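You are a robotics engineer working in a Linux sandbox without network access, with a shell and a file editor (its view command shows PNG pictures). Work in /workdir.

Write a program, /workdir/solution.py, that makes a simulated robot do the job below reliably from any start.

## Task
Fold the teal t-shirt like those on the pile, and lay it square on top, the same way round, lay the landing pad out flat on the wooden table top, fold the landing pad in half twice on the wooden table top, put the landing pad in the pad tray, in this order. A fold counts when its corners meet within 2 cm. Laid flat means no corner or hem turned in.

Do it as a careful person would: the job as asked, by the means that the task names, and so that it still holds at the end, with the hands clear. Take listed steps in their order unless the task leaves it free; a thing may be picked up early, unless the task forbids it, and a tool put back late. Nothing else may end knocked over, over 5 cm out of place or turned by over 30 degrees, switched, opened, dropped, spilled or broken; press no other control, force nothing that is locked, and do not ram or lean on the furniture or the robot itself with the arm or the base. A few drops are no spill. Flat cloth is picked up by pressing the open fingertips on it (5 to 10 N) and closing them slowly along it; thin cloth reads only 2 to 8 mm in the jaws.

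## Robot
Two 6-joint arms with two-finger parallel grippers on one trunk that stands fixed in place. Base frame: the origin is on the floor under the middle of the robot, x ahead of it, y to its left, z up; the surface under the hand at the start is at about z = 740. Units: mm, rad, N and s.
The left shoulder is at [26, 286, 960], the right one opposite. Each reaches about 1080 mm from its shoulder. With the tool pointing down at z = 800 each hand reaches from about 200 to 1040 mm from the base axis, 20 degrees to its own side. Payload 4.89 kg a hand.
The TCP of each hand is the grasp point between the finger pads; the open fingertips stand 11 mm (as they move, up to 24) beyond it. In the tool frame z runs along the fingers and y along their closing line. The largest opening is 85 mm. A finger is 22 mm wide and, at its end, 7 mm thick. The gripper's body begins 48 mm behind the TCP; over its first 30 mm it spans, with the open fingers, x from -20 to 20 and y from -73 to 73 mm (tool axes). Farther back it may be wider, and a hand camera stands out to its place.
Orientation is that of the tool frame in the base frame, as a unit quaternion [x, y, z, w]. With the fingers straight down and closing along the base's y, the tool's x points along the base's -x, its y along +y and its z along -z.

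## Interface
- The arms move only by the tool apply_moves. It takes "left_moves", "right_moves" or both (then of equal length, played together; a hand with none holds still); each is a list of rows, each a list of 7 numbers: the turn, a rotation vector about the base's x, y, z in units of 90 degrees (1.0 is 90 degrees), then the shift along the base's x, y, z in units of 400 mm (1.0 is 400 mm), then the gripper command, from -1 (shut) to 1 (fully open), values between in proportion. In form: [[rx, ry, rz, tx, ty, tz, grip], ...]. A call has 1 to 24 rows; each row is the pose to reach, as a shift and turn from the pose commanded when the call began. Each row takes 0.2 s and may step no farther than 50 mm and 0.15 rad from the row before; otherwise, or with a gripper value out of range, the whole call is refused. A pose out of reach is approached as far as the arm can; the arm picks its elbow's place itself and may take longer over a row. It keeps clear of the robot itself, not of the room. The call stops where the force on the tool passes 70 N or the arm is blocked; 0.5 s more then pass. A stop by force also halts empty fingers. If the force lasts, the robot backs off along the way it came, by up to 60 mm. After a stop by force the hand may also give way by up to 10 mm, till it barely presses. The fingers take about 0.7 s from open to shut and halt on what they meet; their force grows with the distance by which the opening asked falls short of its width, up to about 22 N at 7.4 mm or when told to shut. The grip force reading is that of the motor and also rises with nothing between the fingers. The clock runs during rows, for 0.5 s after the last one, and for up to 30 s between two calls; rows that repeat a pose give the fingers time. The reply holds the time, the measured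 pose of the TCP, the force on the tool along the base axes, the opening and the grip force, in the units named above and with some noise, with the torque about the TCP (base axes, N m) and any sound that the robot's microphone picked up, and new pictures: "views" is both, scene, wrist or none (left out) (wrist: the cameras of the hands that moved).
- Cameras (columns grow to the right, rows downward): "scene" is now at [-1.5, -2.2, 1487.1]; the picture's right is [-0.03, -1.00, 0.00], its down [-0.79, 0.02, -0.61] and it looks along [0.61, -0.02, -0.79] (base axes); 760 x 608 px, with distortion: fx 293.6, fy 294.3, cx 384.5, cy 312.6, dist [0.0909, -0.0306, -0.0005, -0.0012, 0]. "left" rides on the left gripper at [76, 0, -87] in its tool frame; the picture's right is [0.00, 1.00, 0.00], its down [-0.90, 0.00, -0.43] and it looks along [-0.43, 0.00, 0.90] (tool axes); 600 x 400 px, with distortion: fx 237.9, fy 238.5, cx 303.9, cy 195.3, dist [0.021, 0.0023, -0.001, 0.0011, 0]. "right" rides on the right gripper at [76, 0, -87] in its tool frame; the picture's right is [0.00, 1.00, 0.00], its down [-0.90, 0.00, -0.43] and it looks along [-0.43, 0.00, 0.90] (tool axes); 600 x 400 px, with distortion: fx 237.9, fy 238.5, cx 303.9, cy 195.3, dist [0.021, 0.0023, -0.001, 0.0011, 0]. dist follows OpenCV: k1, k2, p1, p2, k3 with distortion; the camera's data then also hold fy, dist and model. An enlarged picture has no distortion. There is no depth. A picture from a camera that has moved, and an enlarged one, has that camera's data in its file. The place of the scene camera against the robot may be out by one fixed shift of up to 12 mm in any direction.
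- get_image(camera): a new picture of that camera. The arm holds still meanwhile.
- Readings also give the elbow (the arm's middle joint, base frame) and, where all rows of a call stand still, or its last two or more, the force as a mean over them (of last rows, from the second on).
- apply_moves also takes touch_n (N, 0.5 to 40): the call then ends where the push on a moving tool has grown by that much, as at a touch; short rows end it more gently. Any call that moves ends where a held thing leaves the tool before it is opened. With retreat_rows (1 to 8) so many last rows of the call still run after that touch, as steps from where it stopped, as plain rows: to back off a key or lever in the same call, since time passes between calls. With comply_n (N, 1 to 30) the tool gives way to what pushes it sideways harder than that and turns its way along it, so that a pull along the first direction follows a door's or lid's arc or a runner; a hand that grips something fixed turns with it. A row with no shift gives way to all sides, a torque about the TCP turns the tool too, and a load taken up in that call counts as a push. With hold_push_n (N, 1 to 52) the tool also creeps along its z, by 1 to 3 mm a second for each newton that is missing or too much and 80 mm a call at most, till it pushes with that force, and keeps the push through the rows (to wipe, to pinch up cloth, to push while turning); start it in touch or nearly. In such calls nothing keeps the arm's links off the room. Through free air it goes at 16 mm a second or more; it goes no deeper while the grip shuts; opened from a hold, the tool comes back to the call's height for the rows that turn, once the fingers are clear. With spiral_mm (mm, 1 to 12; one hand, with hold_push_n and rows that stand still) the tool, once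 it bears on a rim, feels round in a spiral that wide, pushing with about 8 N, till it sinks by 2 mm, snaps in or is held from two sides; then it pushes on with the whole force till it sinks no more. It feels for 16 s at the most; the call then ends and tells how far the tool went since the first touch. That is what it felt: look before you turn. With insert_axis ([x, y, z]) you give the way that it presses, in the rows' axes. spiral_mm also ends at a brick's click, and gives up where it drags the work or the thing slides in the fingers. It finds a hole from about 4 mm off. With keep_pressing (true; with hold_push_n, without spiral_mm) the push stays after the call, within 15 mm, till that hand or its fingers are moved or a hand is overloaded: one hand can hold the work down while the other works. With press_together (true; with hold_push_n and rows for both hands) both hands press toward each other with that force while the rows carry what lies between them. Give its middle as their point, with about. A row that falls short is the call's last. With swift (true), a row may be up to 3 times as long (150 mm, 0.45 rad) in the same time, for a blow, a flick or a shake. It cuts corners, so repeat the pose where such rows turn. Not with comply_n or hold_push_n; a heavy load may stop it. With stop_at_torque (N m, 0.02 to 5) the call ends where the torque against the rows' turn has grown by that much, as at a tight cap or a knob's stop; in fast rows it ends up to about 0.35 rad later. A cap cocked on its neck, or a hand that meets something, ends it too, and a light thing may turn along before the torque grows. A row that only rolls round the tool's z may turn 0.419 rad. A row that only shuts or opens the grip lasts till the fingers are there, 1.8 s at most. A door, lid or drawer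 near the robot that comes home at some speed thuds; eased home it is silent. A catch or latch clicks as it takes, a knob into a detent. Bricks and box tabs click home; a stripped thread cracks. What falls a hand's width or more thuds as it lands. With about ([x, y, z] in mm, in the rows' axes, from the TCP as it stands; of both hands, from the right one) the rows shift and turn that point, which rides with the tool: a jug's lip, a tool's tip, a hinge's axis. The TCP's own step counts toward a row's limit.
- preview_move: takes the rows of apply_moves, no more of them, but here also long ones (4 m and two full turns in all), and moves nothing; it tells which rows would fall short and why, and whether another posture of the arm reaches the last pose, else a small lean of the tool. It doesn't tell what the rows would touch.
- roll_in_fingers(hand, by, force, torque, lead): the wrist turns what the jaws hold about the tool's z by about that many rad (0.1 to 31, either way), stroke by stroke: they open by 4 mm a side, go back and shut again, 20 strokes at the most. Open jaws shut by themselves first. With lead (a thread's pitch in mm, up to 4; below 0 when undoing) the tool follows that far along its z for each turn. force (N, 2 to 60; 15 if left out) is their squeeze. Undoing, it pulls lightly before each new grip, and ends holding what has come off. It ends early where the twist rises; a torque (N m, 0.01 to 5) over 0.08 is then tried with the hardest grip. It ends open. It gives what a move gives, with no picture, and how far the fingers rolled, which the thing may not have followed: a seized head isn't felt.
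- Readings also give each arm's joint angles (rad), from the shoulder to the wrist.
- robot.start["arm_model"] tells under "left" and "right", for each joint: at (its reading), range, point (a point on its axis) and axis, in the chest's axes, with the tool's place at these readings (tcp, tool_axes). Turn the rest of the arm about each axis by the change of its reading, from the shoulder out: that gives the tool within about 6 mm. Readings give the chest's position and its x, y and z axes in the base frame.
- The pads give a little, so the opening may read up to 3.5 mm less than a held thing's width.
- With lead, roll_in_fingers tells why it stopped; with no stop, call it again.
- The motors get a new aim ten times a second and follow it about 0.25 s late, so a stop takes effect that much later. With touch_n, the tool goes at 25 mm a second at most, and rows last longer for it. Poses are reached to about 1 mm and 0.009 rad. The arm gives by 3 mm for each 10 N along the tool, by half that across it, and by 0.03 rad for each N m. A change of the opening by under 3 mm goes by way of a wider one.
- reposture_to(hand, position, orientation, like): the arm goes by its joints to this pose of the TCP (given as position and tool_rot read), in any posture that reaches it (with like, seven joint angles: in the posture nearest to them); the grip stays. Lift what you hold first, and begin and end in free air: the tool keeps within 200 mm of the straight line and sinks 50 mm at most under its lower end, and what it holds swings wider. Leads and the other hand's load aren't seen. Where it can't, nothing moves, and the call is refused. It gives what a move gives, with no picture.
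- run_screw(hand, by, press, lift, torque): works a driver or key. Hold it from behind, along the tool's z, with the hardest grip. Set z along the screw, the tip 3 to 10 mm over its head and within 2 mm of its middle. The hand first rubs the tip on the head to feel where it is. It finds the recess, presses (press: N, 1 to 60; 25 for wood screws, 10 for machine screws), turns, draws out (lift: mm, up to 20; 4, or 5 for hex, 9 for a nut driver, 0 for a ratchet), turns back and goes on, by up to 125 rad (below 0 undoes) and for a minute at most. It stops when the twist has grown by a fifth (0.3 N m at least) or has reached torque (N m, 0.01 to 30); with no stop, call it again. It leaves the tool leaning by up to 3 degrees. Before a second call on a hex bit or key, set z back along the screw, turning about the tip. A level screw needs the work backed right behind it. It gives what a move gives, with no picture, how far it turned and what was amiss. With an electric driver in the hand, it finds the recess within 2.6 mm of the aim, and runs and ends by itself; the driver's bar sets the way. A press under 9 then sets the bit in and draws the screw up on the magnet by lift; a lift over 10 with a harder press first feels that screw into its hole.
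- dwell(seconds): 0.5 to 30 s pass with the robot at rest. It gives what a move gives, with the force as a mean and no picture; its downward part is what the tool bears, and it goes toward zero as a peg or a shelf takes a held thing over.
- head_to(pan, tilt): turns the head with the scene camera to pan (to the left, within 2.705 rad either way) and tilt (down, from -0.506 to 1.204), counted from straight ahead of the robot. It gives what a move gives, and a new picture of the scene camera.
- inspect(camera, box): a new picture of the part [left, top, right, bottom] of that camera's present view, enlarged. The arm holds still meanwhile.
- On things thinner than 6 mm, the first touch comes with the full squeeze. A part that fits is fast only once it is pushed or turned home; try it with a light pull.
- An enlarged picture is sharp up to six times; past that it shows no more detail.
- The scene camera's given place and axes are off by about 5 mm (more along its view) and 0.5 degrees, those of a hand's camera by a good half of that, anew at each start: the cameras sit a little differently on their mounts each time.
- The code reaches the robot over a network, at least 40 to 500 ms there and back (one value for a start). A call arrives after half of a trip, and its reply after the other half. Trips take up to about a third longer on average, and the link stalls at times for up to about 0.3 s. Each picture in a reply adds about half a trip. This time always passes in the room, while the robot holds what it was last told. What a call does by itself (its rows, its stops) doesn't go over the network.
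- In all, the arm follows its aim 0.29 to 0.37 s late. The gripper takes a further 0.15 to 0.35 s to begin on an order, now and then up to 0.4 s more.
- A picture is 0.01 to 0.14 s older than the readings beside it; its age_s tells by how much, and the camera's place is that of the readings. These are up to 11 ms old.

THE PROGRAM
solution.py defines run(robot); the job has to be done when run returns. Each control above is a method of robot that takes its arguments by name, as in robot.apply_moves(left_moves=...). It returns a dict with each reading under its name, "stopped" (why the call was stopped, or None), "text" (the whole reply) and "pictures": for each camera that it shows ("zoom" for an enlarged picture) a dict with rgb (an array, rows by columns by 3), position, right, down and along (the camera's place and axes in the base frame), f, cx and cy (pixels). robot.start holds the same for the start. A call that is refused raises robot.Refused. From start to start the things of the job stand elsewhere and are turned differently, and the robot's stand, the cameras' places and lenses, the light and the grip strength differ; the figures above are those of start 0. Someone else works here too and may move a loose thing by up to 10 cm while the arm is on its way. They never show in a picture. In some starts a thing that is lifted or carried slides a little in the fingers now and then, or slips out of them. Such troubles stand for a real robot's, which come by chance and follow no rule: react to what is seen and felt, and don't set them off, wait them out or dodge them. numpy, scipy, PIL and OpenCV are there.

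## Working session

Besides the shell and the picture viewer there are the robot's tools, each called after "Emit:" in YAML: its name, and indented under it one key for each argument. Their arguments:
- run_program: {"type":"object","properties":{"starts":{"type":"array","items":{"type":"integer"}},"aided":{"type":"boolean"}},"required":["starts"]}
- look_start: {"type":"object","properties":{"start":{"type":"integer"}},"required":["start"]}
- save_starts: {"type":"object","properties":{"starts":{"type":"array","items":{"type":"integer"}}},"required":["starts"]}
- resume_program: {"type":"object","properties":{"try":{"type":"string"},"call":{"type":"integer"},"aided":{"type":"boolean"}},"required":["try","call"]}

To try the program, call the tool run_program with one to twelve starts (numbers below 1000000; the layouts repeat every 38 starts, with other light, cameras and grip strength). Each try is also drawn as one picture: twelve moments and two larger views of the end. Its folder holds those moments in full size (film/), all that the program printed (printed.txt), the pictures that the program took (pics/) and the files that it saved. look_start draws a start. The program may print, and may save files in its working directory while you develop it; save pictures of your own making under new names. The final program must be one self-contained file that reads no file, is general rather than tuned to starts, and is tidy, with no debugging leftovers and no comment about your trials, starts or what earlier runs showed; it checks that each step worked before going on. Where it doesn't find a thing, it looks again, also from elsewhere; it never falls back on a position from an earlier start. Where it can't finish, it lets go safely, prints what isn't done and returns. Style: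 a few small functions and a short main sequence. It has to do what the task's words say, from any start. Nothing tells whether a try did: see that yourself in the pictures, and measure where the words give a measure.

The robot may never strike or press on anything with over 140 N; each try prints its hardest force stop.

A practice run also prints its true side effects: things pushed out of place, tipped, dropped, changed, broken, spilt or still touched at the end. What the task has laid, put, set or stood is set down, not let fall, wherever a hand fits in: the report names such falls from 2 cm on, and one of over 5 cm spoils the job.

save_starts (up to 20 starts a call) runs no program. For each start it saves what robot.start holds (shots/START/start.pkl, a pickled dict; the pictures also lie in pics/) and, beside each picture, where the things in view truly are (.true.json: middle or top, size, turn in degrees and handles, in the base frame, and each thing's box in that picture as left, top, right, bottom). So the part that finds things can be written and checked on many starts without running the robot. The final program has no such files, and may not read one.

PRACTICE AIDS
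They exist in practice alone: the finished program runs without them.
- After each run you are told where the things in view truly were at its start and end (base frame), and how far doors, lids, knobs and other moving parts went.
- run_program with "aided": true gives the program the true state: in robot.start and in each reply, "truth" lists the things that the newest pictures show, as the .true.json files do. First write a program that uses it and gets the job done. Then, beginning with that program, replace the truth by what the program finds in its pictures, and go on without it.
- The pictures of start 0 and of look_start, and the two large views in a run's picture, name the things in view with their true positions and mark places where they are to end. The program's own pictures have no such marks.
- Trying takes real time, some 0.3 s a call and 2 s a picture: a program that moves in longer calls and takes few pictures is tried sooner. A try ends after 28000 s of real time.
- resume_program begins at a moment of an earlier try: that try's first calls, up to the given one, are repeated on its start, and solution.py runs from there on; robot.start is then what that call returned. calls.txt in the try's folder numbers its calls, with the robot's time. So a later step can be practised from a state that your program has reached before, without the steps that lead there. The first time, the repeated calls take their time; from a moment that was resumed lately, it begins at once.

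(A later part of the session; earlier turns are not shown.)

```bash
cd /workdir; ls; cat tools/build.sh; cat dev/x.py; cat src/00_head* src/10_arms* src/20_eye*
```

```text
__pycache__
dev
my
old
pics
runs
shots
solution.py
src
start0
tools
#!/bin/sh
cd /workdir && cat src/*.py "$@" > solution.py && python3 -m py_compile solution.py && wc -l solution.py

STARTS = [83, 78, 77, 80, 91, 114, 104, 140, 89, 84, 98, 117]
VAR = STARTS.index(K); BUDGET = 420
OVERHANG = (-21, 0); TW = ((0.4, 0.2, 0), (0.65, 0.3, 0), (0.6, 0.4, 0.2))[VAR % 3]
DOUBLED = [(150, 210, 0, TW[0]), (85, 160, 0, TW[0]), (10, 85, -0.3 + TW[2] / 2, TW[1]), (-75, 11, -0.6 + TW[2], TW[2])]

def LOG(bench, f, tag):
    c = true_corners(bench); l = f.local(c[:, :2])
    print("STEP m", tag, "c1" + I(l[1]), I(l[[2, 3, 0]] - l[1]))

def trial(bench):
    print("VAR", TW)
    attempt(3, lay_flat, bench)
    laid = attempt(2, fold_once, bench)
    c = laid.turned(1).local(true_corners(bench)[:, :2]); print("STEP m", I(c[0] - c[3]), I(c[1] - c[2]))
    stack = fold_again(bench, laid)
    m(bench, stack, "free")
    try: even_corners(bench, stack)
    except Failed as e: print("VAR", e)
    m(bench, stack, "t")
    tray = put_in_tray(bench, stack.angle)
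    corner_spread(bench, tray.angle + 2.5 * QUARTER)
"""Folds the t-shirt onto the pile; lays the landing pad out, folds it twice and puts it in its tray.

Every fold is made alike: two hands pinch the cloth on the fold line, lift it till it hangs, and lay it down again.
"""
import itertools

import cv2
import numpy as np
from scipy import ndimage
from scipy.optimize import least_squares
from scipy.spatial.transform import Rotation as Rot

HANDS = ("left", "right")
SIDE = {"left": 1, "right": -1}
SHOULDER = {hand: np.array([60.0, 420.0 * side, 960.0]) for hand, side in SIDE.items()}
UP = np.array([0.0, 0.0, 1.0])
QUARTER = np.pi / 2
TABLE = 740.0               # height of the table top
TIP = 24.0                  # shut fingertips beyond the TCP
REACH = 803.0               # usable stretch from shoulder to wrist
PAD_SIDE = 380.0
BARE_CORNER = 108.0         # from a corner of the pad to its print
PILE_TOP = 42.0
TRAY_RIM = 35.0
TRAY_FLOOR = 4.0
MEET = 20.0                 # corners this close count as meeting


class Failed(Exception):
    """A step did not work out."""


def require(condition, otherwise):
    if not condition:
        raise Failed(otherwise)


# ---------------------------------------------------------------- geometry

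def unit(angle):
    return np.array([np.cos(angle), np.sin(angle)])


def heading(v):
    return float(np.arctan2(v[1], v[0]))


def wrap(angle, period=2 * np.pi):
    return (angle + period / 2) % period - period / 2


def area(outline):
    return cv2.contourArea(np.float32(outline))


def hull(outline):
    return cv2.convexHull(np.float32(outline))[:, 0]


def depth(outline, point):
    """How far the point lies inside the outline."""
    return cv2.pointPolygonTest(np.float32(outline), (float(point[0]), float(point[1])), True)


def evenly(outline, step=3.0):
    ring = np.vstack([outline, outline[:1]])
    way = np.r_[0, np.cumsum(np.linalg.norm(np.diff(ring, axis=0), axis=1))]
    return np.stack([np.interp(np.arange(0, way[-1] + 1e-6, step), way, axis) for axis in ring.T], 1)


class Frame:
    """A rectangle on the table: u runs along its angle, v to the left of that."""

    def __init__(self, centre, angle, size=(0, 0)):
        self.centre, self.angle, self.size = np.array(centre, float), angle, np.array(size, float)
        self.axes = np.array([unit(angle), unit(angle + QUARTER)])

    @classmethod
    def fitted(cls, outline, near):
        """The rectangle that follows an outline's sides, with u the direction closest to `near`."""
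        chords = (outline - np.roll(outline, 12, 0)) @ [1, 1j]
        axes = cls((0, 0), near + wrap(np.angle((chords ** 4).sum()) / 4 - near, QUARTER))
        low, high = np.percentile(axes.local(outline), [5, 95], axis=0)
        return cls(axes.at(*(low + high) / 2), axes.angle, high - low)

    def at(self, u, v=0.0):
        return self.centre + (u, v) @ self.axes

    def local(self, points):
        return (points - self.centre) @ self.axes.T

    def turned(self, quarters):
        return Frame(self.centre, self.angle + quarters * QUARTER, np.roll(self.size, quarters))

    def lengthwise(self):
        """The same rectangle with u along its long side, away from the robot."""
        return self.turned(-1 if self.angle > 0 else 1) if self.size[1] > 1.4 * self.size[0] else self

    def edges(self, outline, u):
        """The v of the outline's left and right edge at u."""
        local = self.local(outline)
        off = np.abs(local[:, 0] - u)
        across = local[off < off.min() + 5, 1]
        return np.array([across.max(), across.min()])

    def rim(self):
        return evenly(self.centre + np.array([(1, 1), (-1, 1), (-1, -1), (1, -1)]) * self.size / 2 @ self.axes, 24)


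# ---------------------------------------------------------------- arms

def pose(xy, height, yaw=0.0, lean=(0, 0), opening=0.0):
    """Fingertips at xy and height over the table; the wrist leans toward `lean` (rad)."""
    return np.array([xy[0], xy[1], height, yaw, lean[0], lean[1], opening], float)


def moved(p, by=(0, 0, 0), opening=None):
    return np.r_[p[:3] + by, p[3:6], p[6] if opening is None else opening]


def shortfall(opening):
    """How far open fingertips stay short of shut ones."""
    return 13 * (opening / 85) ** 2.3


def rotation(p):
    return Rot.from_rotvec([-p[5], p[4], 0]) * Rot.from_quat([-np.sin(p[3] / 2), np.cos(p[3] / 2), 0, 0])


def tcp(p):
    return p[:3] + TABLE * UP - rotation(p).apply(TIP * UP)


def arm_shape(hand, p):
    """The arm's stretch, its pan angle and balls (x, y, z, radius) that cover its links."""
    tx, ty, tz = rotation(p).as_matrix().T
    base = SHOULDER[hand]
    tip = p[:3] + TABLE * UP
    wrist = tip - 266 * tz
    span = max(np.hypot(*(wrist - base)[:2]), 135)
    pan = heading(wrist - base) + SIDE[hand] * np.arcsin(134 / span)
    out, left = np.r_[unit(pan), 0], np.r_[unit(pan + np.pi / 2), 0]
    inward = -SIDE[hand] * left
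    link = np.cross(tz, left)
    link /= np.linalg.norm(link)
    knuckle = wrist - 100 * link
    far, high = (knuckle - base) @ out, (knuckle - base)[2]
    stretch = np.hypot(far, high)
    rise = np.arctan2(high, far) + np.arccos(np.clip((stretch ** 2 + 425 ** 2 - 392 ** 2) / (850 * stretch), -1, 1))
    elbow = base + 425 * (np.cos(rise) * out + np.sin(rise) * UP)
    rods = [(base - 120 * UP, base, 70, 3), (base, base + 150 * inward, 90, 3),
            (base + 138 * inward, elbow + 138 * inward, 64, 9), (elbow, elbow + 150 * inward, 98, 3),
            (elbow, knuckle - 127 * inward, 44, 9), (knuckle - 145 * inward, knuckle, 44, 4),
            (knuckle - 20 * link, wrist, 44, 4), (wrist - 20 * tz, tip - 110 * tz, 44, 5),
            (tip - 90 * tz - 42 * ty, tip - 90 * tz + 42 * ty, 26, 3),
            (tip - 115 * tz + 50 * tx, tip - 115 * tz + 80 * tx, 25, 2), (tip - 50 * tz, tip - 12 * tz, 18, 2)]
    balls = [np.c_[np.linspace(a, b, n), np.full(n, r)] for a, b, r, n in rods]
    return stretch, pan, np.vstack(balls)


def reaching(hand, p):
    """The pose, leaned toward the shoulder as far as it takes to reach it."""
    home = SHOULDER[hand][:2] - p[:2]
    p = p.copy()
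    for _ in range(40):
        if arm_shape(hand, p)[0] <= REACH:
            break
        p[4:6] += 0.03 * home / np.linalg.norm(home)
    return p


def arm_gap(step):
    a, b = (arm_shape(h, step[h])[2] for h in HANDS)
    return (np.linalg.norm(a[:, None, :3] - b[None, :, :3], axis=2) - a[:, None, 3] - b[None, :, 3]).min()


def eased(step, gap=15):
    """The step, with the wrists leaned so that the arms reach it and keep apart."""
    for lean in np.arange(0, 0.5, 0.04):
        poses = {h: reaching(h, p + pose((0, 0), 0, 0, (0, SIDE[h] * lean))) for h, p in step.items()}
        if len(poses) < 2 or arm_gap(poses) > gap:
            break
    return poses


def straight(start, end, pace):
    """The rows from one step to another."""
    change = {h: end[h] - start[h] for h in start}
    n = int(max(max(np.linalg.norm(d[:3]) / pace, np.linalg.norm(d[3:6]) / 0.11) for d in change.values())) + 1
    return [{h: start[h] + change[h] * (i + 1) / n for h in start} for i in range(n)]


def feasible(step):
    """Whether the two arms can take these poses with little leaning, and with none where the jaws are open to pinch."""
    for hand, p in step.items():
        spare = 0 if p[6] else 70 + 0.2 * p[2]
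        stretch, pan, balls = arm_shape(hand, p)
        cramped = np.linalg.norm(p[:2] - SHOULDER[hand][:2]) < 308 or stretch < 180 + 45 * np.linalg.norm(p[4:6])
        low = (balls[3:-7] @ (0, 0, 1, -1)).min() < TABLE + 30
        if cramped or low or stretch > REACH + spare or abs(p[3] - pan) > 3:
            return False
    return arm_gap({h: reaching(h, p) for h, p in step.items()}) > 15


def parked(hand, aside=0):
    return pose((560 - aside, 580 + aside if hand == "left" else -680 - aside / 2), 300)


class Arms:
    """Moves the hands through poses, each step given as {hand: pose}."""

    def __init__(self, robot):
        self.robot, self.state, self.laden = robot, robot.start, {}
        self.grip = {h: self.opening(h) if self.opening(h) > 18 else 0.0 for h in HANDS}

    def opening(self, hand):
        return self.state[hand + "_opening"]

    def at(self, hand):
        rot = Rot.from_quat(self.state[hand + "_tool_rot"])
        back = -rot.apply(UP)
        lean = back[:2] / np.sinc(np.arccos(min(back[2], 1.0)) / np.pi)
        ahead = (Rot.from_rotvec([lean[1], -lean[0], 0]) * rot).apply([-1, 0, 0])
        tip = np.array(self.state[hand + "_position"]) - TIP * back
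        pan = -SIDE[hand] * self.state[hand + "_joint angles"][0]
        return pose(tip, tip[2] - TABLE, pan + wrap(heading(ahead) - pan), lean, self.grip[hand])

    def play(self, rows, **options):
        moves = {}
        for h in rows[0]:
            now = self.at(h)
            moves[h + "_moves"] = [np.r_[(rotation(r[h]) * rotation(now).inv()).as_rotvec() / (np.pi / 2),
                                         (tcp(r[h]) - tcp(now)) / 400,
                                         np.clip(r[h][6] / 42.5 - 1, -1, 1)].tolist() for r in rows]
        self.state = self.robot.apply_moves(**moves, **options)
        self.grip.update({h: p[6] for h, p in rows[-1].items()})

    def go(self, *steps, pace=42):
        """Runs through the steps at `pace` mm a row, and goes on if cloth slips from a hand."""
        rows = [{h: self.at(h) for h in steps[0]}]
        for step in steps:
            way = straight(rows[-1], eased(step), pace)
            if len(step) == 2 and min(map(arm_gap, way)) < 10:
                way = straight(rows[-1], eased(min(way, key=arm_gap), 30), pace)
                way += straight(way[-1], eased(step), pace)
            rows += way
        del rows[0]
        while rows:
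            self.play(rows[:24])
            misses = [max(np.linalg.norm((self.at(h) - p)[:6] * np.repeat([1, 150], 3)) for h, p in row.items())
                      for row in rows[:24]]
            if "left the tool" in (self.state["stopped"] or ""):
                return self.go(*rows[np.argmin(misses):], pace=pace + 1)
            require(not self.state["stopped"] and misses[-1] < 16, "an arm was held up")
            rows = rows[24:]

    def park(self, aside=0):
        """Takes the hands out of the head camera's view."""
        self.put_down()
        risen = {h: pose(p, max(p[2], 150), p[3]) for h, p in zip(HANDS, map(self.at, HANDS))}
        if any(np.linalg.norm((risen[h] - parked(h, aside))[:3]) > 10 for h in HANDS):
            self.go(risen, {h: parked(h, aside) for h in HANDS})

    def holding(self, hands):
        return all(self.opening(h) > 0.8 for h in hands)

    def tension(self):
        """The pull of what is stretched between the hands."""
        pull = np.subtract(self.state["right_wrist_force"], self.state["left_wrist_force"])
        return pull[:2] @ unit(heading(self.at("left") - self.at("right"))) / 2

    def let_go(self, opening, hands=HANDS):
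        opened = {h: moved(self.at(h), opening=opening) for h in self.laden if h in hands}
        self.laden = {h: self.at(h) for h in self.laden if h not in hands}
        self.play([opened])
        self.go({h: moved(p, -rotation(p).apply(40 * UP)) for h, p in opened.items()}, pace=15)

    def put_down(self):
        """Takes whatever the hands hold back to where it lay, lowers it till they touch, and lets go."""
        if self.laden:
            self.go({h: np.r_[p[:2], self.at(h)[2], p[3:6], 0] for h, p in self.laden.items()})
            now = {h: self.at(h) for h in self.laden}
            self.play(straight(now, {h: moved(p, min(15 - p[2], 0) * UP) for h, p in now.items()}, 20), touch_n=4)
            self.let_go(50)


# ---------------------------------------------------------------- pictures

# log(red / green) and log(blue / green), counted from those of the wood
TINTS = {"wood": (0, 0), "face": (0.43, -0.49), "back": (0.43, -0.17), "grey": (-0.22, 0.35),
         "teal": (-0.8, 0.42), "blue": (-0.69, 0.9), "joint": (-0.58, 0.57)}
COLOURS = {"t-shirt": ["teal"], "pad": ["face", "back"], "tray": ["blue"]}


def project(cam, points):
    seen = (np.asarray(points, float) - cam["position"]) @ np.c_[cam["right"], cam["down"], cam["along"]]
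    flat = seen[..., :2] / np.maximum(seen[..., 2:], 1)
    k1, k2 = cam.get("dist", (0, 0))[:2]
    r2 = np.minimum((flat ** 2).sum(-1, keepdims=True), 2)
    return flat * (1 + k1 * r2 + k2 * r2 ** 2) * cam["f"] + (cam["cx"], cam["cy"])


def raised(xy, height):
    xy = np.atleast_2d(xy)
    return np.c_[xy, np.full(len(xy), TABLE + height)]


def corrected(cam, error):
    turn = Rot.from_rotvec(error[3:])
    return {**cam, "position": cam["position"] + error[:3], **{k: turn.apply(cam[k]) for k in ("right", "down", "along")}}


def morph(mask, how, size):
    return cv2.morphologyEx(np.uint8(mask), how, cv2.getStructuringElement(cv2.MORPH_ELLIPSE, (size | 1, size | 1)))


class View:
    """An undistorted picture with its pixels sorted by colour."""

    def __init__(self, cam):
        self.cam = cam
        self.logs = np.log(cv2.GaussianBlur(np.float32(cam["rgb"]), (0, 0), 1) + 4)
        tint = self.logs[..., ::2] - self.logs[..., 1:2]
        wood = np.abs(tint - (0.24, -0.39)).max(-1) < 0.16
        tint -= np.median(tint[wood], 0) if wood.any() else (0.24, -0.39)
        self.light = self.logs[..., 1] - np.median(self.logs[wood | ~wood.any(), 1])
        self.kind = np.argmin([np.linalg.norm(tint - t, axis=-1) for t in TINTS.values()], 0)
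        self.kind[self.mask("wood") & (self.light < -0.9)] = list(TINTS).index("grey")

    def mask(self, *tints):
        return np.isin(self.kind, [list(TINTS).index(t) for t in tints])

    def shows(self, tints, places, height=0):
        """Which of these places on the table show one of the tints."""
        pixels = project(self.cam, raised(places, height))
        return ndimage.map_coordinates(np.uint8(self.mask(*tints)), pixels.T[::-1], order=0) > 0

    def on_plane(self, pixels, height):
        c = self.cam
        flat = (np.atleast_2d(pixels) - (c["cx"], c["cy"])) / c["f"]
        rays = flat @ [c["right"], c["down"]] + c["along"]
        return c["position"][:2] + rays[:, :2] * (TABLE + height - c["position"][2]) / np.minimum(rays[:, 2:], -0.05)

    def traced(self, mask, height, least):
        """The outlines in mm of a mask's patches of at least that area, the largest first."""
        found = sorted(cv2.findContours(mask, cv2.RETR_EXTERNAL, cv2.CHAIN_APPROX_NONE)[0], key=cv2.contourArea)
        outlines = [self.on_plane(c[:, 0], height) for c in found[::-1]]
        return [evenly(o) for o in outlines if area(o) > least and np.linalg.norm(o.mean(0)) < 1400]

    def outlines(self, tints, height, least=12000):
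        """The outlines of the patches of these tints with their white print."""
        mask = morph(self.mask(*tints), cv2.MORPH_OPEN, 3)
        white = self.mask("grey") & (self.light > 0) & morph(mask, cv2.MORPH_DILATE, int(self.cam["f"] / 22))
        if "face" in tints:
            mask = morph(mask | morph(white, cv2.MORPH_OPEN, 3), cv2.MORPH_CLOSE, 7)
        return self.traced(mask, height, least)

    def layers(self, height):
        """The outlines of the stretches of the pad's face that no edge crosses."""
        light = self.logs[..., :2].mean(-1)
        edges = ndimage.gaussian_gradient_magnitude(light - ndimage.gaussian_filter(light, 4), 1) > 6 / self.cam["f"]
        return self.traced(morph(self.mask("face") & ~edges, cv2.MORPH_OPEN, 7), height, 300)


class Eye:
    """Finds things on the table in enlarged pictures."""

    def __init__(self, robot, arms):
        self.robot, self.arms, self.error, self.pan = robot, arms, np.zeros(6), None

    def turn(self, pan):
        if pan != self.pan:
            self.pan, self.scene = pan, self.robot.head_to(pan=pan - 0.1, tilt=0.92)["pictures"]["scene"]

    def look(self, places=None, height=0):
        size = np.array(self.scene["rgb"].shape[1::-1])
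        box = np.r_[0, 0, size]
        if places is not None:
            pixels = project(self.scene, raised(places, height))
            low = np.clip(pixels.min(0) - 25, 0, size - 60)
            box = np.r_[low, np.clip(pixels.max(0) + 25, low + 60, size)]
        zoom = self.robot.inspect(camera="scene", box=box.astype(int).tolist())["pictures"]["zoom"]
        return View(corrected(zoom, self.error))

    def from_hand(self, hand, box=(0, 0, 600, 400)):
        return View(self.robot.inspect(camera=hand, box=list(box))["pictures"]["zoom"])

    def find(self, thing, height, near=None):
        """The outline of a thing: the patch of its colour that is nearest to a place, or else the largest."""
        for aside, pan in ((0, 0), (200, 0), (200, 0.45), (200, -0.45)):
            self.arms.park(aside)
            self.turn(pan)
            patches = self.look().outlines(COLOURS[thing], height)
            patches = [o for o in patches if near is None or depth(o, near) > -90]
            if not patches:
                continue
            rough = patches[0] if near is None else max(patches, key=lambda o: depth(o, near))
            self.view = self.look(rough, height)
            patches = [o for o in self.view.outlines(COLOURS[thing], height) if depth(hull(o), rough.mean(0)) > 0]
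            if patches:
                return patches[0]
        raise Failed(f"the {thing} is nowhere to be seen")

    def confirm(self, outline, height):
        """Makes sure that no bare table shows where a thing was seen."""
        inward = outline.mean(0) - outline
        inside = outline + 10 * inward / np.linalg.norm(inward, axis=1, keepdims=True)
        inside = [p for p in inside if depth(outline, p) > 5]
        require(self.look(outline, height).shows(["wood"], inside, height).mean() < 0.11, "something has been moved")

    def fingertip(self, p):
        """The camera, the end of the dark fingers at pose p, and the pixel where it shows."""
        view = self.look(Frame(p[:2], 0, (120, 120)).rim(), p[2])
        end = p[:3] + TABLE * UP + rotation(p).apply([11, 0, -7])
        at, back = project(view.cam, [end, end - rotation(p).apply(UP)])
        steps = np.array([at - back, (at - back)[::-1] * (-1, 1)])
        light = view.logs.max(-1)
        pixels = np.stack(np.indices(light.shape)[::-1], -1)
        ahead, aside = np.moveaxis((pixels - at) @ np.linalg.inv(steps), -1, 0)
        near = (np.abs(aside) < 45) & (np.abs(ahead + 10) < 45)
        dark = (light < np.percentile(light[near], 3) + 0.4) & ~view.mask("teal", "blue")
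        dark = near & (morph(dark, cv2.MORPH_OPEN, 7) > 0)
        if not dark.any():
            return None
        last = np.percentile(ahead[dark], 99.5)
        middle = np.percentile(aside[dark & (ahead > last - 10)], [3, 97]).mean()
        return view.cam, end, at + (last, middle) @ steps

    def calibrate(self):
        """Finds how the head camera sits on its mount, from where it sees the fingertips."""
        self.turn(0)
        sights = []
        for spots in (((720, 200), (720, -400)), ((470, 130), (520, -330)), ((480, -80), (740, -240))):
            self.arms.go({h: pose(xy, 90, heading(xy), 0.45 * unit(heading(xy))) for h, xy in zip(HANDS, spots)})
            sights += filter(None, (self.fingertip(self.arms.at(h)) for h in HANDS))
        scale = np.repeat([8, 0.008], 3)

        def misfit(e):
            return np.concatenate([e] + [(project(corrected(c, e * scale), p) - seen) * 1000 / c["f"] for c, p, seen in sights])
        rough = least_squares(misfit, np.zeros(6), loss="soft_l1").x
        self.error += least_squares(misfit, rough, loss="cauchy", f_scale=2).x * scale
```

```bash
cd /workdir; cat src/30_cloth* src/40_shirt*
```

```text
# ---------------------------------------------------------------- handling cloth

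# Ways to lay hanging cloth down: (u, height, lean along u) of the hands, in the frame that the cloth is to fill
SIDES_UNDER = [(120, 345, 0), (-75, 151, 0), (70, 14, 0.6)]
HEM_UNDER = [(150, 228, 0), (120, 200, 0), (-95, 25, -0.6)]
SPREAD = [(-220, 460, 0), (-215, 350, 0), (119, 45, 0), (159, 12, 0)]
DOUBLED = [(150, 210, 0), (85, 160, 0), (10, 85, -0.3), (-75, 11, -0.6)]
# Ways to draw a pack into its place: (u, v, height) of the hand, counted from where it belongs
ONTO_PILE = [(-110, 0, PILE_TOP + 58), (-22, 0, PILE_TOP + 52), (2, 0, PILE_TOP + 20)]
INTO_TRAY = [(-169, -33, TRAY_RIM + 23), (-67, -13, TRAY_RIM + 3), (0, 0, 12)]
# Turns of the two hands that make their jaws close along u, or across it
ALONG, ACROSS = (-QUARTER, QUARTER), (0, 0)


def abreast(frame, half, u, height, lean=0.0, twist=0.0, turns=ALONG, opening=0.0):
    """Both hands side by side in a frame; they lean apart if they are close."""
    tilt = np.interp(half, (90, 130), (0.2, 0)) * abs(np.sin(turns[0]))
    return {h: pose(frame.at(u, side * half), height, frame.angle + turn,
                    (lean - side * twist, side * tilt) @ frame.axes, opening) for (h, side), turn in zip(SIDE.items(), turns)}


def between(left, right):
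    """The frame and the half distance of two hands at these places."""
    return Frame((left + right) / 2, wrap(heading(left - right) - QUARTER)), np.linalg.norm(left - right) / 2


def halving(frame):
    """Both hands at the line that halves a rectangle."""
    return [abreast(frame.lengthwise(), frame.size.min() / 2 - 20, 0, 0, opening=48)]


class Bench:
    """The robot at its table."""

    def __init__(self, robot):
        self.arms = Arms(robot)
        self.eye = Eye(robot, self.arms)
        self.table, self.seen, self.seen_at, self.pinched = None, {}, {}, []

    def find(self, thing, height, near=None):
        self.seen[thing], self.seen_at[thing] = self.eye.find(thing, height, near), height
        return self.seen[thing]

    def room(self, thing, wish, steps):
        """The frame nearest to the wish that is free for a thing and lets the arms run steps(frame)."""
        others = [hull(o) for name, o in self.seen.items() if name != thing]
        shifts = itertools.product(range(-300, 301, 30), range(-510, 511, 30), range(-300, 301, 75))
        for margin, (x, y, turn) in itertools.product((25, 0), sorted(shifts, key=np.linalg.norm)):
            frame = Frame(wish.centre + (x, y), wish.angle + turn / 500, wish.size)
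            if (all(depth(self.table, p) > margin and all(depth(o, p) < -10 - margin for o in others) for p in frame.rim())
                    and all(map(feasible, steps(frame)))):
                return frame
        raise Failed(f"there is no room for the {thing}")

    def approach(self, thing, grips):
        """Brings the hands over their places, and makes sure that the thing is still there."""
        self.arms.go(*({h: moved(p, z * UP) for h, p in grips.items()} for z in (130, 65)))
        self.eye.confirm(self.seen[thing], self.seen_at[thing])

    def pinch(self, grips, toward=None, push=7.5):
        """Presses the open fingers on the cloth and shuts them; a finger on the side `toward` stays in its place."""
        arms = self.arms
        self.pinched = [p[:2] for p in grips.values()]
        arms.go({h: moved(p, rotation(p).apply(shortfall(p[6]) * UP)) for h, p in grips.items()}, pace=25)
        now = arms.laden = {h: arms.at(h) for h in grips}
        shut = {h: moved(p, opening=0) for h, p in now.items()}
        parts = (0, 0, 1, 1)
        if toward is not None:
            parts = (0, 0, 0.33, 0.67, 1, 1, 1)
            for h, p in now.items():
                jaws = unit(p[3] + QUARTER)
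                shut[h][:2] += np.sign((toward - p[:2]) @ jaws) * (p[6] / 2 - 1.5) * jaws
        arms.play([{h: p + part * (shut[h] - p) for h, p in now.items()} for part in parts], hold_push_n=push)
        arms.play([{h: moved(arms.at(h), 1.5 * UP) for h in grips}] * 3)
        require(arms.holding(grips), "a pinch missed the cloth")

    def unpinch(self, opening, height):
        """Sets the fingertips on the table and opens them along it, which takes the pleat out."""
        now = {h: self.arms.at(h) for h in self.arms.laden}
        self.arms.go(*({h: moved(p, (height - shortfall(o) - p[2]) * UP, o) for h, p in now.items()}
                       for o in (0, 0, opening / 2, opening, opening + 10)), pace=8)
        self.arms.let_go(opening + 10)

    def wipe(self, thing, start, end, push=6):
        """Presses shut fingers on the cloth and slides it along the table."""
        self.approach(thing, start)
        self.arms.go(start, pace=25)
        start, end = eased(start), eased(end)
        self.arms.play([{h: p + (end[h] - p) * part for h, p in start.items()}
                        for part in np.r_[0, 0, np.linspace(0, 1, 14)]], hold_push_n=push)
        self.arms.go({h: moved(self.arms.at(h), 50 * UP) for h in end})

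    def take(self, thing, left, right, height=2, turns=ALONG, slack=15):
        """Pinches cloth at two places, raises it a little and draws it taut."""
        frame, half = between(left, right)
        inward = 22 if turns == ACROSS else 0
        grips = abreast(frame, half, 0, height, turns=turns, opening=48)
        self.approach(thing, grips)
        self.pinch(grips, frame.centre if inward else None)
        for half in half - inward + np.arange(0, slack + 1, 3 if slack < 20 else 6):
            self.arms.go(*[abreast(frame, half, 0, 60, turns=turns)] * 4)
            require(self.arms.holding(HANDS), "the cloth slipped out")
            if self.arms.tension() > 2:
                break

    def lay(self, thing, wish, way, next_steps=halving):
        """Lifts what both hands hold till it hangs, and lays it down near the wish, in reach for the next steps."""
        here, half = between(*(self.arms.at(h)[:2] for h in HANDS))
        half -= max(self.arms.tension() - 4, 0) / 1.5
        turns = [self.arms.at(h)[3] - here.angle for h in HANDS]

        def steps(frame):
            return [abreast(frame, half, *point, turns=turns) for point in way]
        frame = self.room(thing, wish, lambda f: steps(f) + next_steps(f))
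        first, *rest = steps(frame)
        halfway = Frame((3 * here.centre + frame.at(way[0][0])) / 4, (3 * here.angle + frame.angle) / 4)
        self.arms.laden = abreast(frame, half, 0, 0, turns=turns)
        self.arms.go(abreast(halfway, half, 0, way[0][1], turns=turns), *[first] * 5, pace=28)
        require(self.arms.holding(HANDS), "the cloth slipped out")
        self.arms.go(*rest, pace=18 if way[0][1] < 300 else 22)
        self.pinched = [p[:2] for p in rest[-1].values()]
        return frame

    def smooth_out(self, ahead):
        """Undoes the pleats of two pinches: the fingers open on the table while the hands move apart."""
        frame, half = between(*(self.arms.at(h)[:2] for h in HANDS))
        self.arms.go(abreast(frame, half, 0, 2, turns=ACROSS), pace=10)
        self.arms.play([eased(abreast(frame, half + 27 * part, ahead * u, 2 - 4 * part ** 2, turns=ACROSS, opening=54 * part))
                        for part, u in zip((0, 0, 0.2, 0.4, 0.6, 0.8, 1, 1, 1, 1), (0,) * 7 + (7, 14, 21))], hold_push_n=5)
        self.arms.let_go(54)

    def tow(self, hand, pack, goal, onto, way):
        """Draws the folded cloth that a hand holds from the frame `pack` up into the frame `goal`."""
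        held = self.arms.at(hand)

        def at(frame, u, v, height):
            return {hand: pose(frame.at(*pack.local(held[:2]) + (u, v)), height, held[3] + frame.angle - pack.angle)}
        u, v, height = way[0]
        run_up = np.clip(goal.local(pack.centre)[0] + 60, -310, 1.55 * u)
        self.arms.go(at(pack, 3, 0, held[2] + 45), at(goal, run_up, v * run_up / u, height), pace=18)
        require(self.arms.holding([hand]), "the cloth slipped out")
        self.eye.confirm(self.seen[onto], 20)
        self.arms.go(*(at(goal, *point) for point in way), pace=16)
        self.arms.let_go(30)


# ---------------------------------------------------------------- the t-shirt

def survey(bench):
    bench.eye.calibrate()
    bench.arms.park()
    wood = bench.eye.look().outlines(["wood"], 0)
    require(wood, "the table is nowhere to be seen")
    bench.table = hull(np.vstack(wood))
    bench.find("tray", TRAY_RIM - 10)
    bench.find("pad", 2)
    bench.find("t-shirt", 3)
    return find_pile(bench, PILE_TOP - 8)


def find_pile(bench, height):
    """The frame of what tops the pile, as the right hand's camera sees it from above."""
    def seen_from(place):
        bench.arms.go({"right": pose(place + (25, 0), 290, 0, (0.1, 0), 85)})
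        patches = bench.eye.from_hand("right").outlines(COLOURS["t-shirt"], height)
        return [o for o in patches if "t-shirt" not in bench.seen or depth(bench.seen["t-shirt"], o.mean(0)) < -40]
    for place in np.array([(520, -650), (600, -400), (650, -100)]):
        for rough in seen_from(place):
            for outline in seen_from(rough.mean(0)):
                if depth(outline, rough.mean(0)) > 0:
                    bench.seen["pile"] = outline
                    return Frame.fitted(outline, 0)
    raise Failed("the pile is nowhere to be seen")


def fold_sides(bench, pile):
    """Lifts the shirt by its left fold line and lays it down with both sides underneath."""
    outline = bench.find("t-shirt", 3)
    shirt = Frame.fitted(outline, pile.angle)
    require(shirt.size.min() > 1.7 * pile.size[0], "the shirt does not lie spread out")
    hem = -shirt.size[0] / 2
    line = shirt.edges(outline, hem + 100).mean() + 0.45 * pile.size[1]
    shoulder, hem = shirt.turned(-1).edges(outline, -line)
    bench.take("t-shirt", shirt.at(hem + 16, line), shirt.at(shoulder - 18, line), 4, (-QUARTER, -QUARTER))
    wish = Frame(shirt.at(30, -40), 0.87, (pile.size[1], shoulder - hem))
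    laid = bench.lay("t-shirt", wish, SIDES_UNDER)
    bench.arms.let_go(26)
    strip = Frame.fitted(bench.find("t-shirt", 10, laid.centre), laid.angle - QUARTER)
    require(abs(strip.size[1] - pile.size[1]) < 45 and strip.size[0] > 1.7 * pile.size[0], "the shirt's sides are not folded")
    return strip


def fold_across(bench, strip, pile):
    """Lifts the strip by its middle and lays it beside the pile, the hem under the neck."""
    outline = bench.find("t-shirt", 10, strip.centre)
    strip = Frame.fitted(outline, strip.angle)
    require(strip.size[0] > 1.7 * pile.size[0], "the shirt does not lie at full length")
    left, right = strip.edges(outline, 0)
    bench.take("t-shirt", strip.at(0, left - 20), strip.at(0, right + 20), 8, slack=0)
    laid = bench.lay("t-shirt", Frame(pile.at(0, 340), pile.angle, pile.size), HEM_UNDER)
    bench.arms.let_go(26)
    pack = Frame.fitted(bench.find("t-shirt", 16, laid.centre), laid.angle)
    require(np.abs(pack.size - pile.size).max() < 45, "the shirt is not folded across")
    return pack


def stack(bench, pack):
    outline = bench.find("t-shirt", 16, pack.centre)
    pack = Frame.fitted(outline, pack.angle)
    pile = find_pile(bench, PILE_TOP - 8)
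    grip = {"right": pose(pack.at(0, pack.edges(outline, 0)[1] + 9), 7.5, pack.angle, -0.3 * pack.axes[1], 64)}
    bench.approach("t-shirt", grip)
    bench.pinch(grip, pack.centre)
    bench.tow("right", pack.turned(-1), pile.turned(-1), "pile", ONTO_PILE)
    del bench.seen["t-shirt"]
    bench.arms.park()
    top = find_pile(bench, PILE_TOP + 16)
    require(np.linalg.norm(top.centre - pile.centre) < 30 and (top.size < pile.size + 45).all(), "the shirt is not square on the pile")
```

```bash
cd /workdir; cat src/50_flat* src/60_fold* src/70_job*
```

```text
# ---------------------------------------------------------------- laying the landing pad out

def corners(outline):
    """The outline's pointed corners: their tips, their inward directions and how far they are from square."""
    before, after = (np.roll(outline, k, 0) - outline for k in (10, -10))
    sense = np.sign(cv2.contourArea(np.float32(outline), True))
    angles = np.angle((before @ [1, 1j]) / (after @ [1, 1j])) * sense % (2 * np.pi)
    tips = np.flatnonzero((angles == ndimage.minimum_filter1d(angles, 21, mode="wrap")) & (angles < 2.4))
    return [(outline[i], unit(heading(before[i] + after[i])), abs(angles[i] - QUARTER)) for i in tips]


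def farthest(outline, angle):
    return outline[np.argmax(outline @ unit(angle))]


def white_print(bench, outline):
    """The places on the pad that show its print."""
    places = outline.mean(0) + np.mgrid[-300:301:6, -300:301:6].reshape(2, -1).T
    return np.reshape([p for p in places[bench.eye.view.shows(["grey"], places, 4)] if depth(outline, p) > 3], (-1, 2))


def own_corners(bench, outline):
    """The outline's corners, each with a doubt that it is one of the pad's own, which are square and far from the print."""
    white = white_print(bench, outline)
    return [(tip, inward, 40 * odd + BARE_CORNER - np.linalg.norm(white - tip, axis=1).min(initial=BARE_CORNER))
            for tip, inward, odd in corners(outline) if depth(hull(outline), tip) < 5]


def in_the_clear(bench, place):
    return depth(bench.table, place) > 25 and depth(bench.seen["tray"], place) < -50


def open_space(bench):
    return bench.room("pad", Frame((560, -30), 0, (PAD_SIDE + 20, PAD_SIDE + 20)), lambda frame: [])


def draw_in(bench, outline):
    """Slides the pad by its leading part toward the open table, holding the tray down if the two touch."""
    way = heading(open_space(bench).centre - outline.mean(0))
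    place = farthest(outline, way)
    place = place + 50 * unit(heading(outline.mean(0) - place))
    tray, holding = bench.seen["tray"], {}
    if max(depth(tray, p) for p in outline) > -25:
        holding = {"left": pose(tray.mean(0) + 70 * unit(heading(outline.mean(0) - tray.mean(0))), TRAY_FLOOR + 2)}
    hand = "left" if place[1] > 0 and not holding else "right"
    bench.wipe("pad", {**holding, hand: pose(place, 3)}, {**holding, hand: pose(place + 130 * unit(way), 3)}, 10)


def draw_out(bench, outline):
    """Opens a gathered pad by sliding its near corners apart, and then the ends of a diagonal."""
    line, half = between(*(farthest(outline, a) - 20 * unit(a) for a in (1.5 * QUARTER, 2.5 * QUARTER)))

    def apart(frame):
        return [abreast(frame, PAD_SIDE / 2 - 12, 0, 3, turns=ACROSS)]
    goal = bench.room("pad", Frame(line.at(10, -120), line.angle, (40, PAD_SIDE)), apart)
    bench.wipe("pad", abreast(line, half, 0, 3, turns=ACROSS), *apart(goal), 5)
    outline = bench.find("pad", 2)
    near, far = (farthest(outline, a) - inset * unit(a) for a, inset in ((1.5 * QUARTER, 20), (-0.27 * QUARTER, 38)))
    bench.wipe("pad", *({"left": pose(near, 3), "right": pose(p, 5)} for p in (far, near + 470 * unit(heading(far - near)))), 5)


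def corner_grips(bench, outline):
    """Places to pinch at the two corners that most likely end one edge."""
    choices, rumpled = [], area(outline) < 0.88 * PAD_SIDE ** 2
    for left, right in itertools.permutations(own_corners(bench, outline), 2):
        edge, half = between(left[0], right[0])
        grips = [left[0] + 22 * left[1] - 17 * edge.axes[1], right[0] + 22 * right[1] + 17 * edge.axes[1]]
        line, apart = between(*grips)
        body = edge.local(outline)[:, 0]
        if (90 < half < 210 and abs(edge.angle) < (1.9 if rumpled and body.mean() < 0 else 0.85)
                and all(feasible(abreast(line, apart - w, 0, 0, turns=ACROSS, opening=48)) for w in (0, 20))):
            pleats = sum(np.linalg.norm(p - q) < 70 for p in grips for q in bench.pinched)
            cramped = sum(not in_the_clear(bench, p) for p in grips)
            awkward = 50 * cramped + 10 * (pleats + abs(edge.angle) + 2 * (body.mean() > 0))
            choices.append((left[2] + right[2] + awkward + min(body.max(), -body.min()) - half, grips))
    return min(choices, key=lambda choice: choice[0])[1] if choices else []


def draw_corners(bench, angle, ahead):
    """Slides the pad on by the tips of its leading corners, which pulls out what pleats are left behind them."""
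    outline = bench.find("pad", 2)
    diagonals = [angle + SIDE[h] * (2 - ahead) * QUARTER / 2 for h in HANDS]
    edge, half = between(*(farthest(outline, a) - 17 * unit(a) for a in diagonals))
    steps = abreast(edge, half, 0, 3, turns=ACROSS), abreast(edge, min(half + 15, PAD_SIDE / 2 - 12), 30 * ahead, 3, turns=ACROSS)
    if half > 0.36 * PAD_SIDE and all(map(feasible, steps)):
        bench.wipe("pad", *steps, 4)


def hang_out(bench):
    """Lifts the pad by two corners and lays it down face up."""
    outline = bench.find("pad", 2)
    grips = corner_grips(bench, outline)
    if not (grips and all(in_the_clear(bench, p) for p in grips)):
        draw_in(bench, outline)
        raise Failed("the pad's corners were not free")
    line, half = between(*grips)
    face_up = len(white_print(bench, outline)) > 80
    ahead = 1 if (line.local(outline.mean(0))[0] < 0) == face_up else -1
    bench.take("pad", *grips, turns=ACROSS, slack=0.7 * PAD_SIDE - half)
    wish = Frame((560, -30), 1.3 * round(line.angle / QUARTER) * (ahead > 0), (PAD_SIDE + 20, PAD_SIDE + 20))
    laid = bench.lay("pad", wish, np.multiply(SPREAD, (ahead, 1, 1)),
                     lambda frame: halving(frame) + [abreast(frame, PAD_SIDE / 2, 215 * ahead, 3, turns=ACROSS)])
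    bench.smooth_out(ahead)
    return laid.angle, ahead


def spread_out(bench):
    outline = bench.find("pad", 2)
    if area(outline) < 0.45 * PAD_SIDE ** 2:
        draw_out(bench, outline)
    draw_corners(bench, *attempt(4, hang_out, bench))


def lacking(outline):
    """By how much an outline falls short of the pad's full square, along its edges or from corner to corner."""
    flat = Frame.fitted(outline, 0)
    rim = Frame(flat.centre, flat.angle, (PAD_SIDE, PAD_SIDE)).rim()
    tips = np.array([farthest(outline, flat.angle + (k + 0.5) * QUARTER) for k in range(4)])
    sides = np.linalg.norm(tips - np.roll(tips, 1, 0), axis=1)
    return max(PAD_SIDE - sides.min(), PAD_SIDE - area(outline) / PAD_SIDE, *(-depth(outline, p) for p in rim))


def lay_flat(bench):
    """Spreads the pad out till it fills its square."""
    bench.find("tray", TRAY_RIM - 10)
    for allowed in (12, 13, 14, 16, 18, 20):
        attempt(2, spread_out, bench)
        if lacking(bench.find("pad", 2)) < allowed:
            return
    raise Failed("the pad does not lie flat")


def shake_out(bench):
    """Lifts the pad by the top layer of one of its own corners, far from the print, till all folds fall open."""
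    outline = bench.find("pad", 4)
    free = [corner for corner in own_corners(bench, outline) if in_the_clear(bench, corner[0] + 42 * corner[1])]
    require(free, "the pad's corners are not free")
    tip, inward, _ = min(free, key=lambda corner: corner[2])
    grip = {"left": pose(tip + 42 * inward, 4, wrap(heading(inward), np.pi), opening=46)}
    bench.approach("pad", grip)
    bench.pinch(grip)
    space = open_space(bench)
    bench.arms.go({"left": moved(grip["left"], 250 * UP, 0)}, {"left": pose(space.at(-120, 170), 580, -0.8)}, pace=30)
    bench.arms.go({"left": pose(space.at(-130, 150), 470, -0.8)}, {"left": pose(space.at(160, -160), 20, -0.8)}, pace=22)
    bench.unpinch(46, 3)


# ---------------------------------------------------------------- folding the landing pad

def swing(frame, half, turn):
    """The left hand on its way round the middle of the first fold."""
    height = np.interp(turn, (0, 0.35, 2.6, np.pi), (11, 45, 45, 24))
    lean = np.interp(turn, (0, 0.5), (0.6, -0.5))
    spoke = Frame(frame.at(-75 - 15 * np.sin(turn)), frame.angle + QUARTER - turn)
    return {"left": pose(spoke.at(np.sqrt(half ** 2 - height ** 2)), height, spoke.angle, lean * spoke.axes[1]),
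            "right": parked("right")}


def fold_once(bench):
    """Lifts the pad by its middle and lays it down doubled; the left hand keeps hold of its end of the fold."""
    outline = bench.find("pad", 2)
    flat = Frame.fitted(outline, 0)
    left, right = flat.edges(outline, 0)
    bench.take("pad", flat.at(-5, left - 17), flat.at(1, right + 17), turns=(QUARTER, QUARTER))
    laid = bench.lay("pad", Frame((560, -30), -0.7, (PAD_SIDE / 2, PAD_SIDE)), DOUBLED,
                     lambda frame: [swing(frame, 175, turn) for turn in (1, 2, 3)])
    require(bench.arms.holding(HANDS), "the cloth slipped out")
    bench.arms.let_go(26, ["right"])
    bench.arms.go({"right": moved(bench.arms.at("right"), 100 * UP)}, {"right": parked("right")})
    return laid


def fold_again(bench, laid):
    """Leads the held end of the fold round to the other end, which rolls one half over onto the other.

    Returns the frame at the corners of the resting half, with u toward the new fold.
    """
    half = laid.local(bench.arms.at("left")[:2])[1]
    doubled = bench.eye.look(laid.rim()).outlines(COLOURS["pad"], 3)
    require(doubled, "the pad is not where it was laid")
    stack = Frame(farthest(doubled[0], laid.angle - QUARTER / 2), laid.angle + QUARTER)
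    turn = np.pi - 0.05
    bench.arms.go(*(swing(laid, half, part * turn) for part in np.linspace(0, 1, 19)[1:]), pace=20)
    rolled = bench.eye.look(Frame(stack.centre, 0, (160, 160)).rim()).outlines(COLOURS["pad"], 3, 2000)
    require(rolled, "the pad is not where it was laid")
    u, v = stack.local(farthest(rolled[0], stack.angle - 1.5 * QUARTER)) - OVERHANG
    LOG(bench, stack, I(np.add((u, v), OVERHANG)))
    turn += np.clip((u - v) / 2 / half, 0, 0.11)
    bench.arms.go(swing(laid, half, turn), swing(laid, half + np.clip(u + v, -14, 7), turn), pace=15)
    bench.arms.let_go(26)
    pack = Frame.fitted(bench.find("pad", 10), laid.angle)
    require(np.abs(pack.size - PAD_SIDE / 2).max() < 28, "the folds came out askew")
    return stack


def even_corners(bench, stack):
    """Rolls the second fold's loop on under the shut fingers till the top layer no longer overhangs the corners."""
    def free_ends():
        outline = bench.find("pad", 3)
        return [stack.local(farthest(outline, stack.angle + side * 1.5 * QUARTER))[0] for side in (-1, 1)]
    top, at_rest = free_ends()
    dragged = 0
    for height in (13, 12, 10, 9):
        if dragged - top < 7:
            break
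        start = pose(stack.at(150 + dragged, 22), height, stack.angle - QUARTER)
        stroke = np.r_[(min(dragged - top + 1, 20), 3) @ stack.axes, 0]
        bench.approach("pad", {"left": start})
        bench.arms.go(*({"left": moved(start, part * stroke)} for part in (0, 0, 0.5, 1, 1, 1)),
                      {"left": moved(start, stroke + 50 * UP)}, pace=12)
        top, dragged = np.subtract(free_ends(), (0, at_rest))
    require(dragged - top < MEET, "the corners do not meet")


def fold_pad(bench, first):
    if not next(first, False):
        attempt(3, shake_out, bench)
    attempt(4, lay_flat, bench)
    stack = fold_again(bench, attempt(3, fold_once, bench))
    even_corners(bench, stack)
    return stack.angle


def put_in_tray(bench, angle):
    """Scoops the second fold up beside the closed corner and draws the pad over the tray's rim."""
    outline = bench.find("pad", 10)
    pack = Frame.fitted(outline, angle)
    tray = Frame.fitted(bench.find("tray", TRAY_RIM - 15), 0.3)
    hold = Frame(pack.at(pack.turned(-1).edges(outline, -55)[0] - 34, 55), pack.angle)
    grip = {"left": pose(hold.at(26), 8, hold.angle - QUARTER, opening=56)}
    bench.approach("pad", grip)
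    bench.pinch(grip, hold.centre)
    bench.tow("left", hold, Frame(tray.at(82, 45), tray.angle + 0.1), "tray", INTO_TRAY)
    require((np.abs(tray.local(bench.find("pad", 14))) < tray.size / 2 + 5).all(), "the pad is not inside the tray")
    return tray


def corner_spread(bench, angle):
    """How far apart the corners are that lie at this angle from the pad's middle, as the hand's camera sees them."""
    stack = Frame(farthest(bench.find("pad", TRAY_FLOOR + 3), angle), angle)
    bench.arms.go(*({"left": pose(stack.at(-35), height, wrap(angle - np.pi), opening=60)} for height in (140, 80)))
    view = bench.eye.from_hand("left", (200, 70, 410, 228))
    bench.arms.park()
    layers, whole = view.layers(TRAY_FLOOR + 5), view.outlines(COLOURS["pad"], TRAY_FLOOR + 2, 500)
    require(layers and whole, "the pad's corners are not where they were")
    tips = [tip for tip, inward, _ in corners(evenly(whole[0], 0.6)) if inward @ unit(angle) < -0.6 and stack.local(tip)[0] > -30]
    tips.append(farthest(layers[0], angle))
    return max(np.linalg.norm(a - b) for a in tips for b in tips)


# ---------------------------------------------------------------- the job

def attempt(tries, step, bench, *known):
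    """Repeats a step till it works; after a failure the hands first set down what they hold."""
    for left in reversed(range(tries)):
        try:
            return step(bench, *known)
        except (Failed, bench.arms.robot.Refused) as why:
            print(f"{step.__name__}: {why}")
            bench.arms.put_down()
            require(left, why)


def run(robot):
    bench = Bench(robot)
    to_do = ["fold the t-shirt", "lay it on the pile", "lay out and fold the landing pad", "put it in the tray"]
    try:
        pile = attempt(2, survey, bench)
        strip = attempt(3, fold_sides, bench, pile)
        shirt = attempt(3, fold_across, bench, strip, pile)
        to_do.pop(0)
        attempt(3, stack, bench, shirt)
        to_do.pop(0)
        pad = attempt(4, fold_pad, bench, iter([True]))
        to_do.pop(0)
        tray = attempt(3, put_in_tray, bench, pad)
        require(attempt(2, corner_spread, bench, tray.angle + 2.5 * QUARTER) < MEET, "the corners do not meet in the tray")
        print("The job is done.")
    except (Failed, robot.Refused) as why:
        print(f"Gave up, as {why}. Not done: {', '.join(to_do)}.")
```

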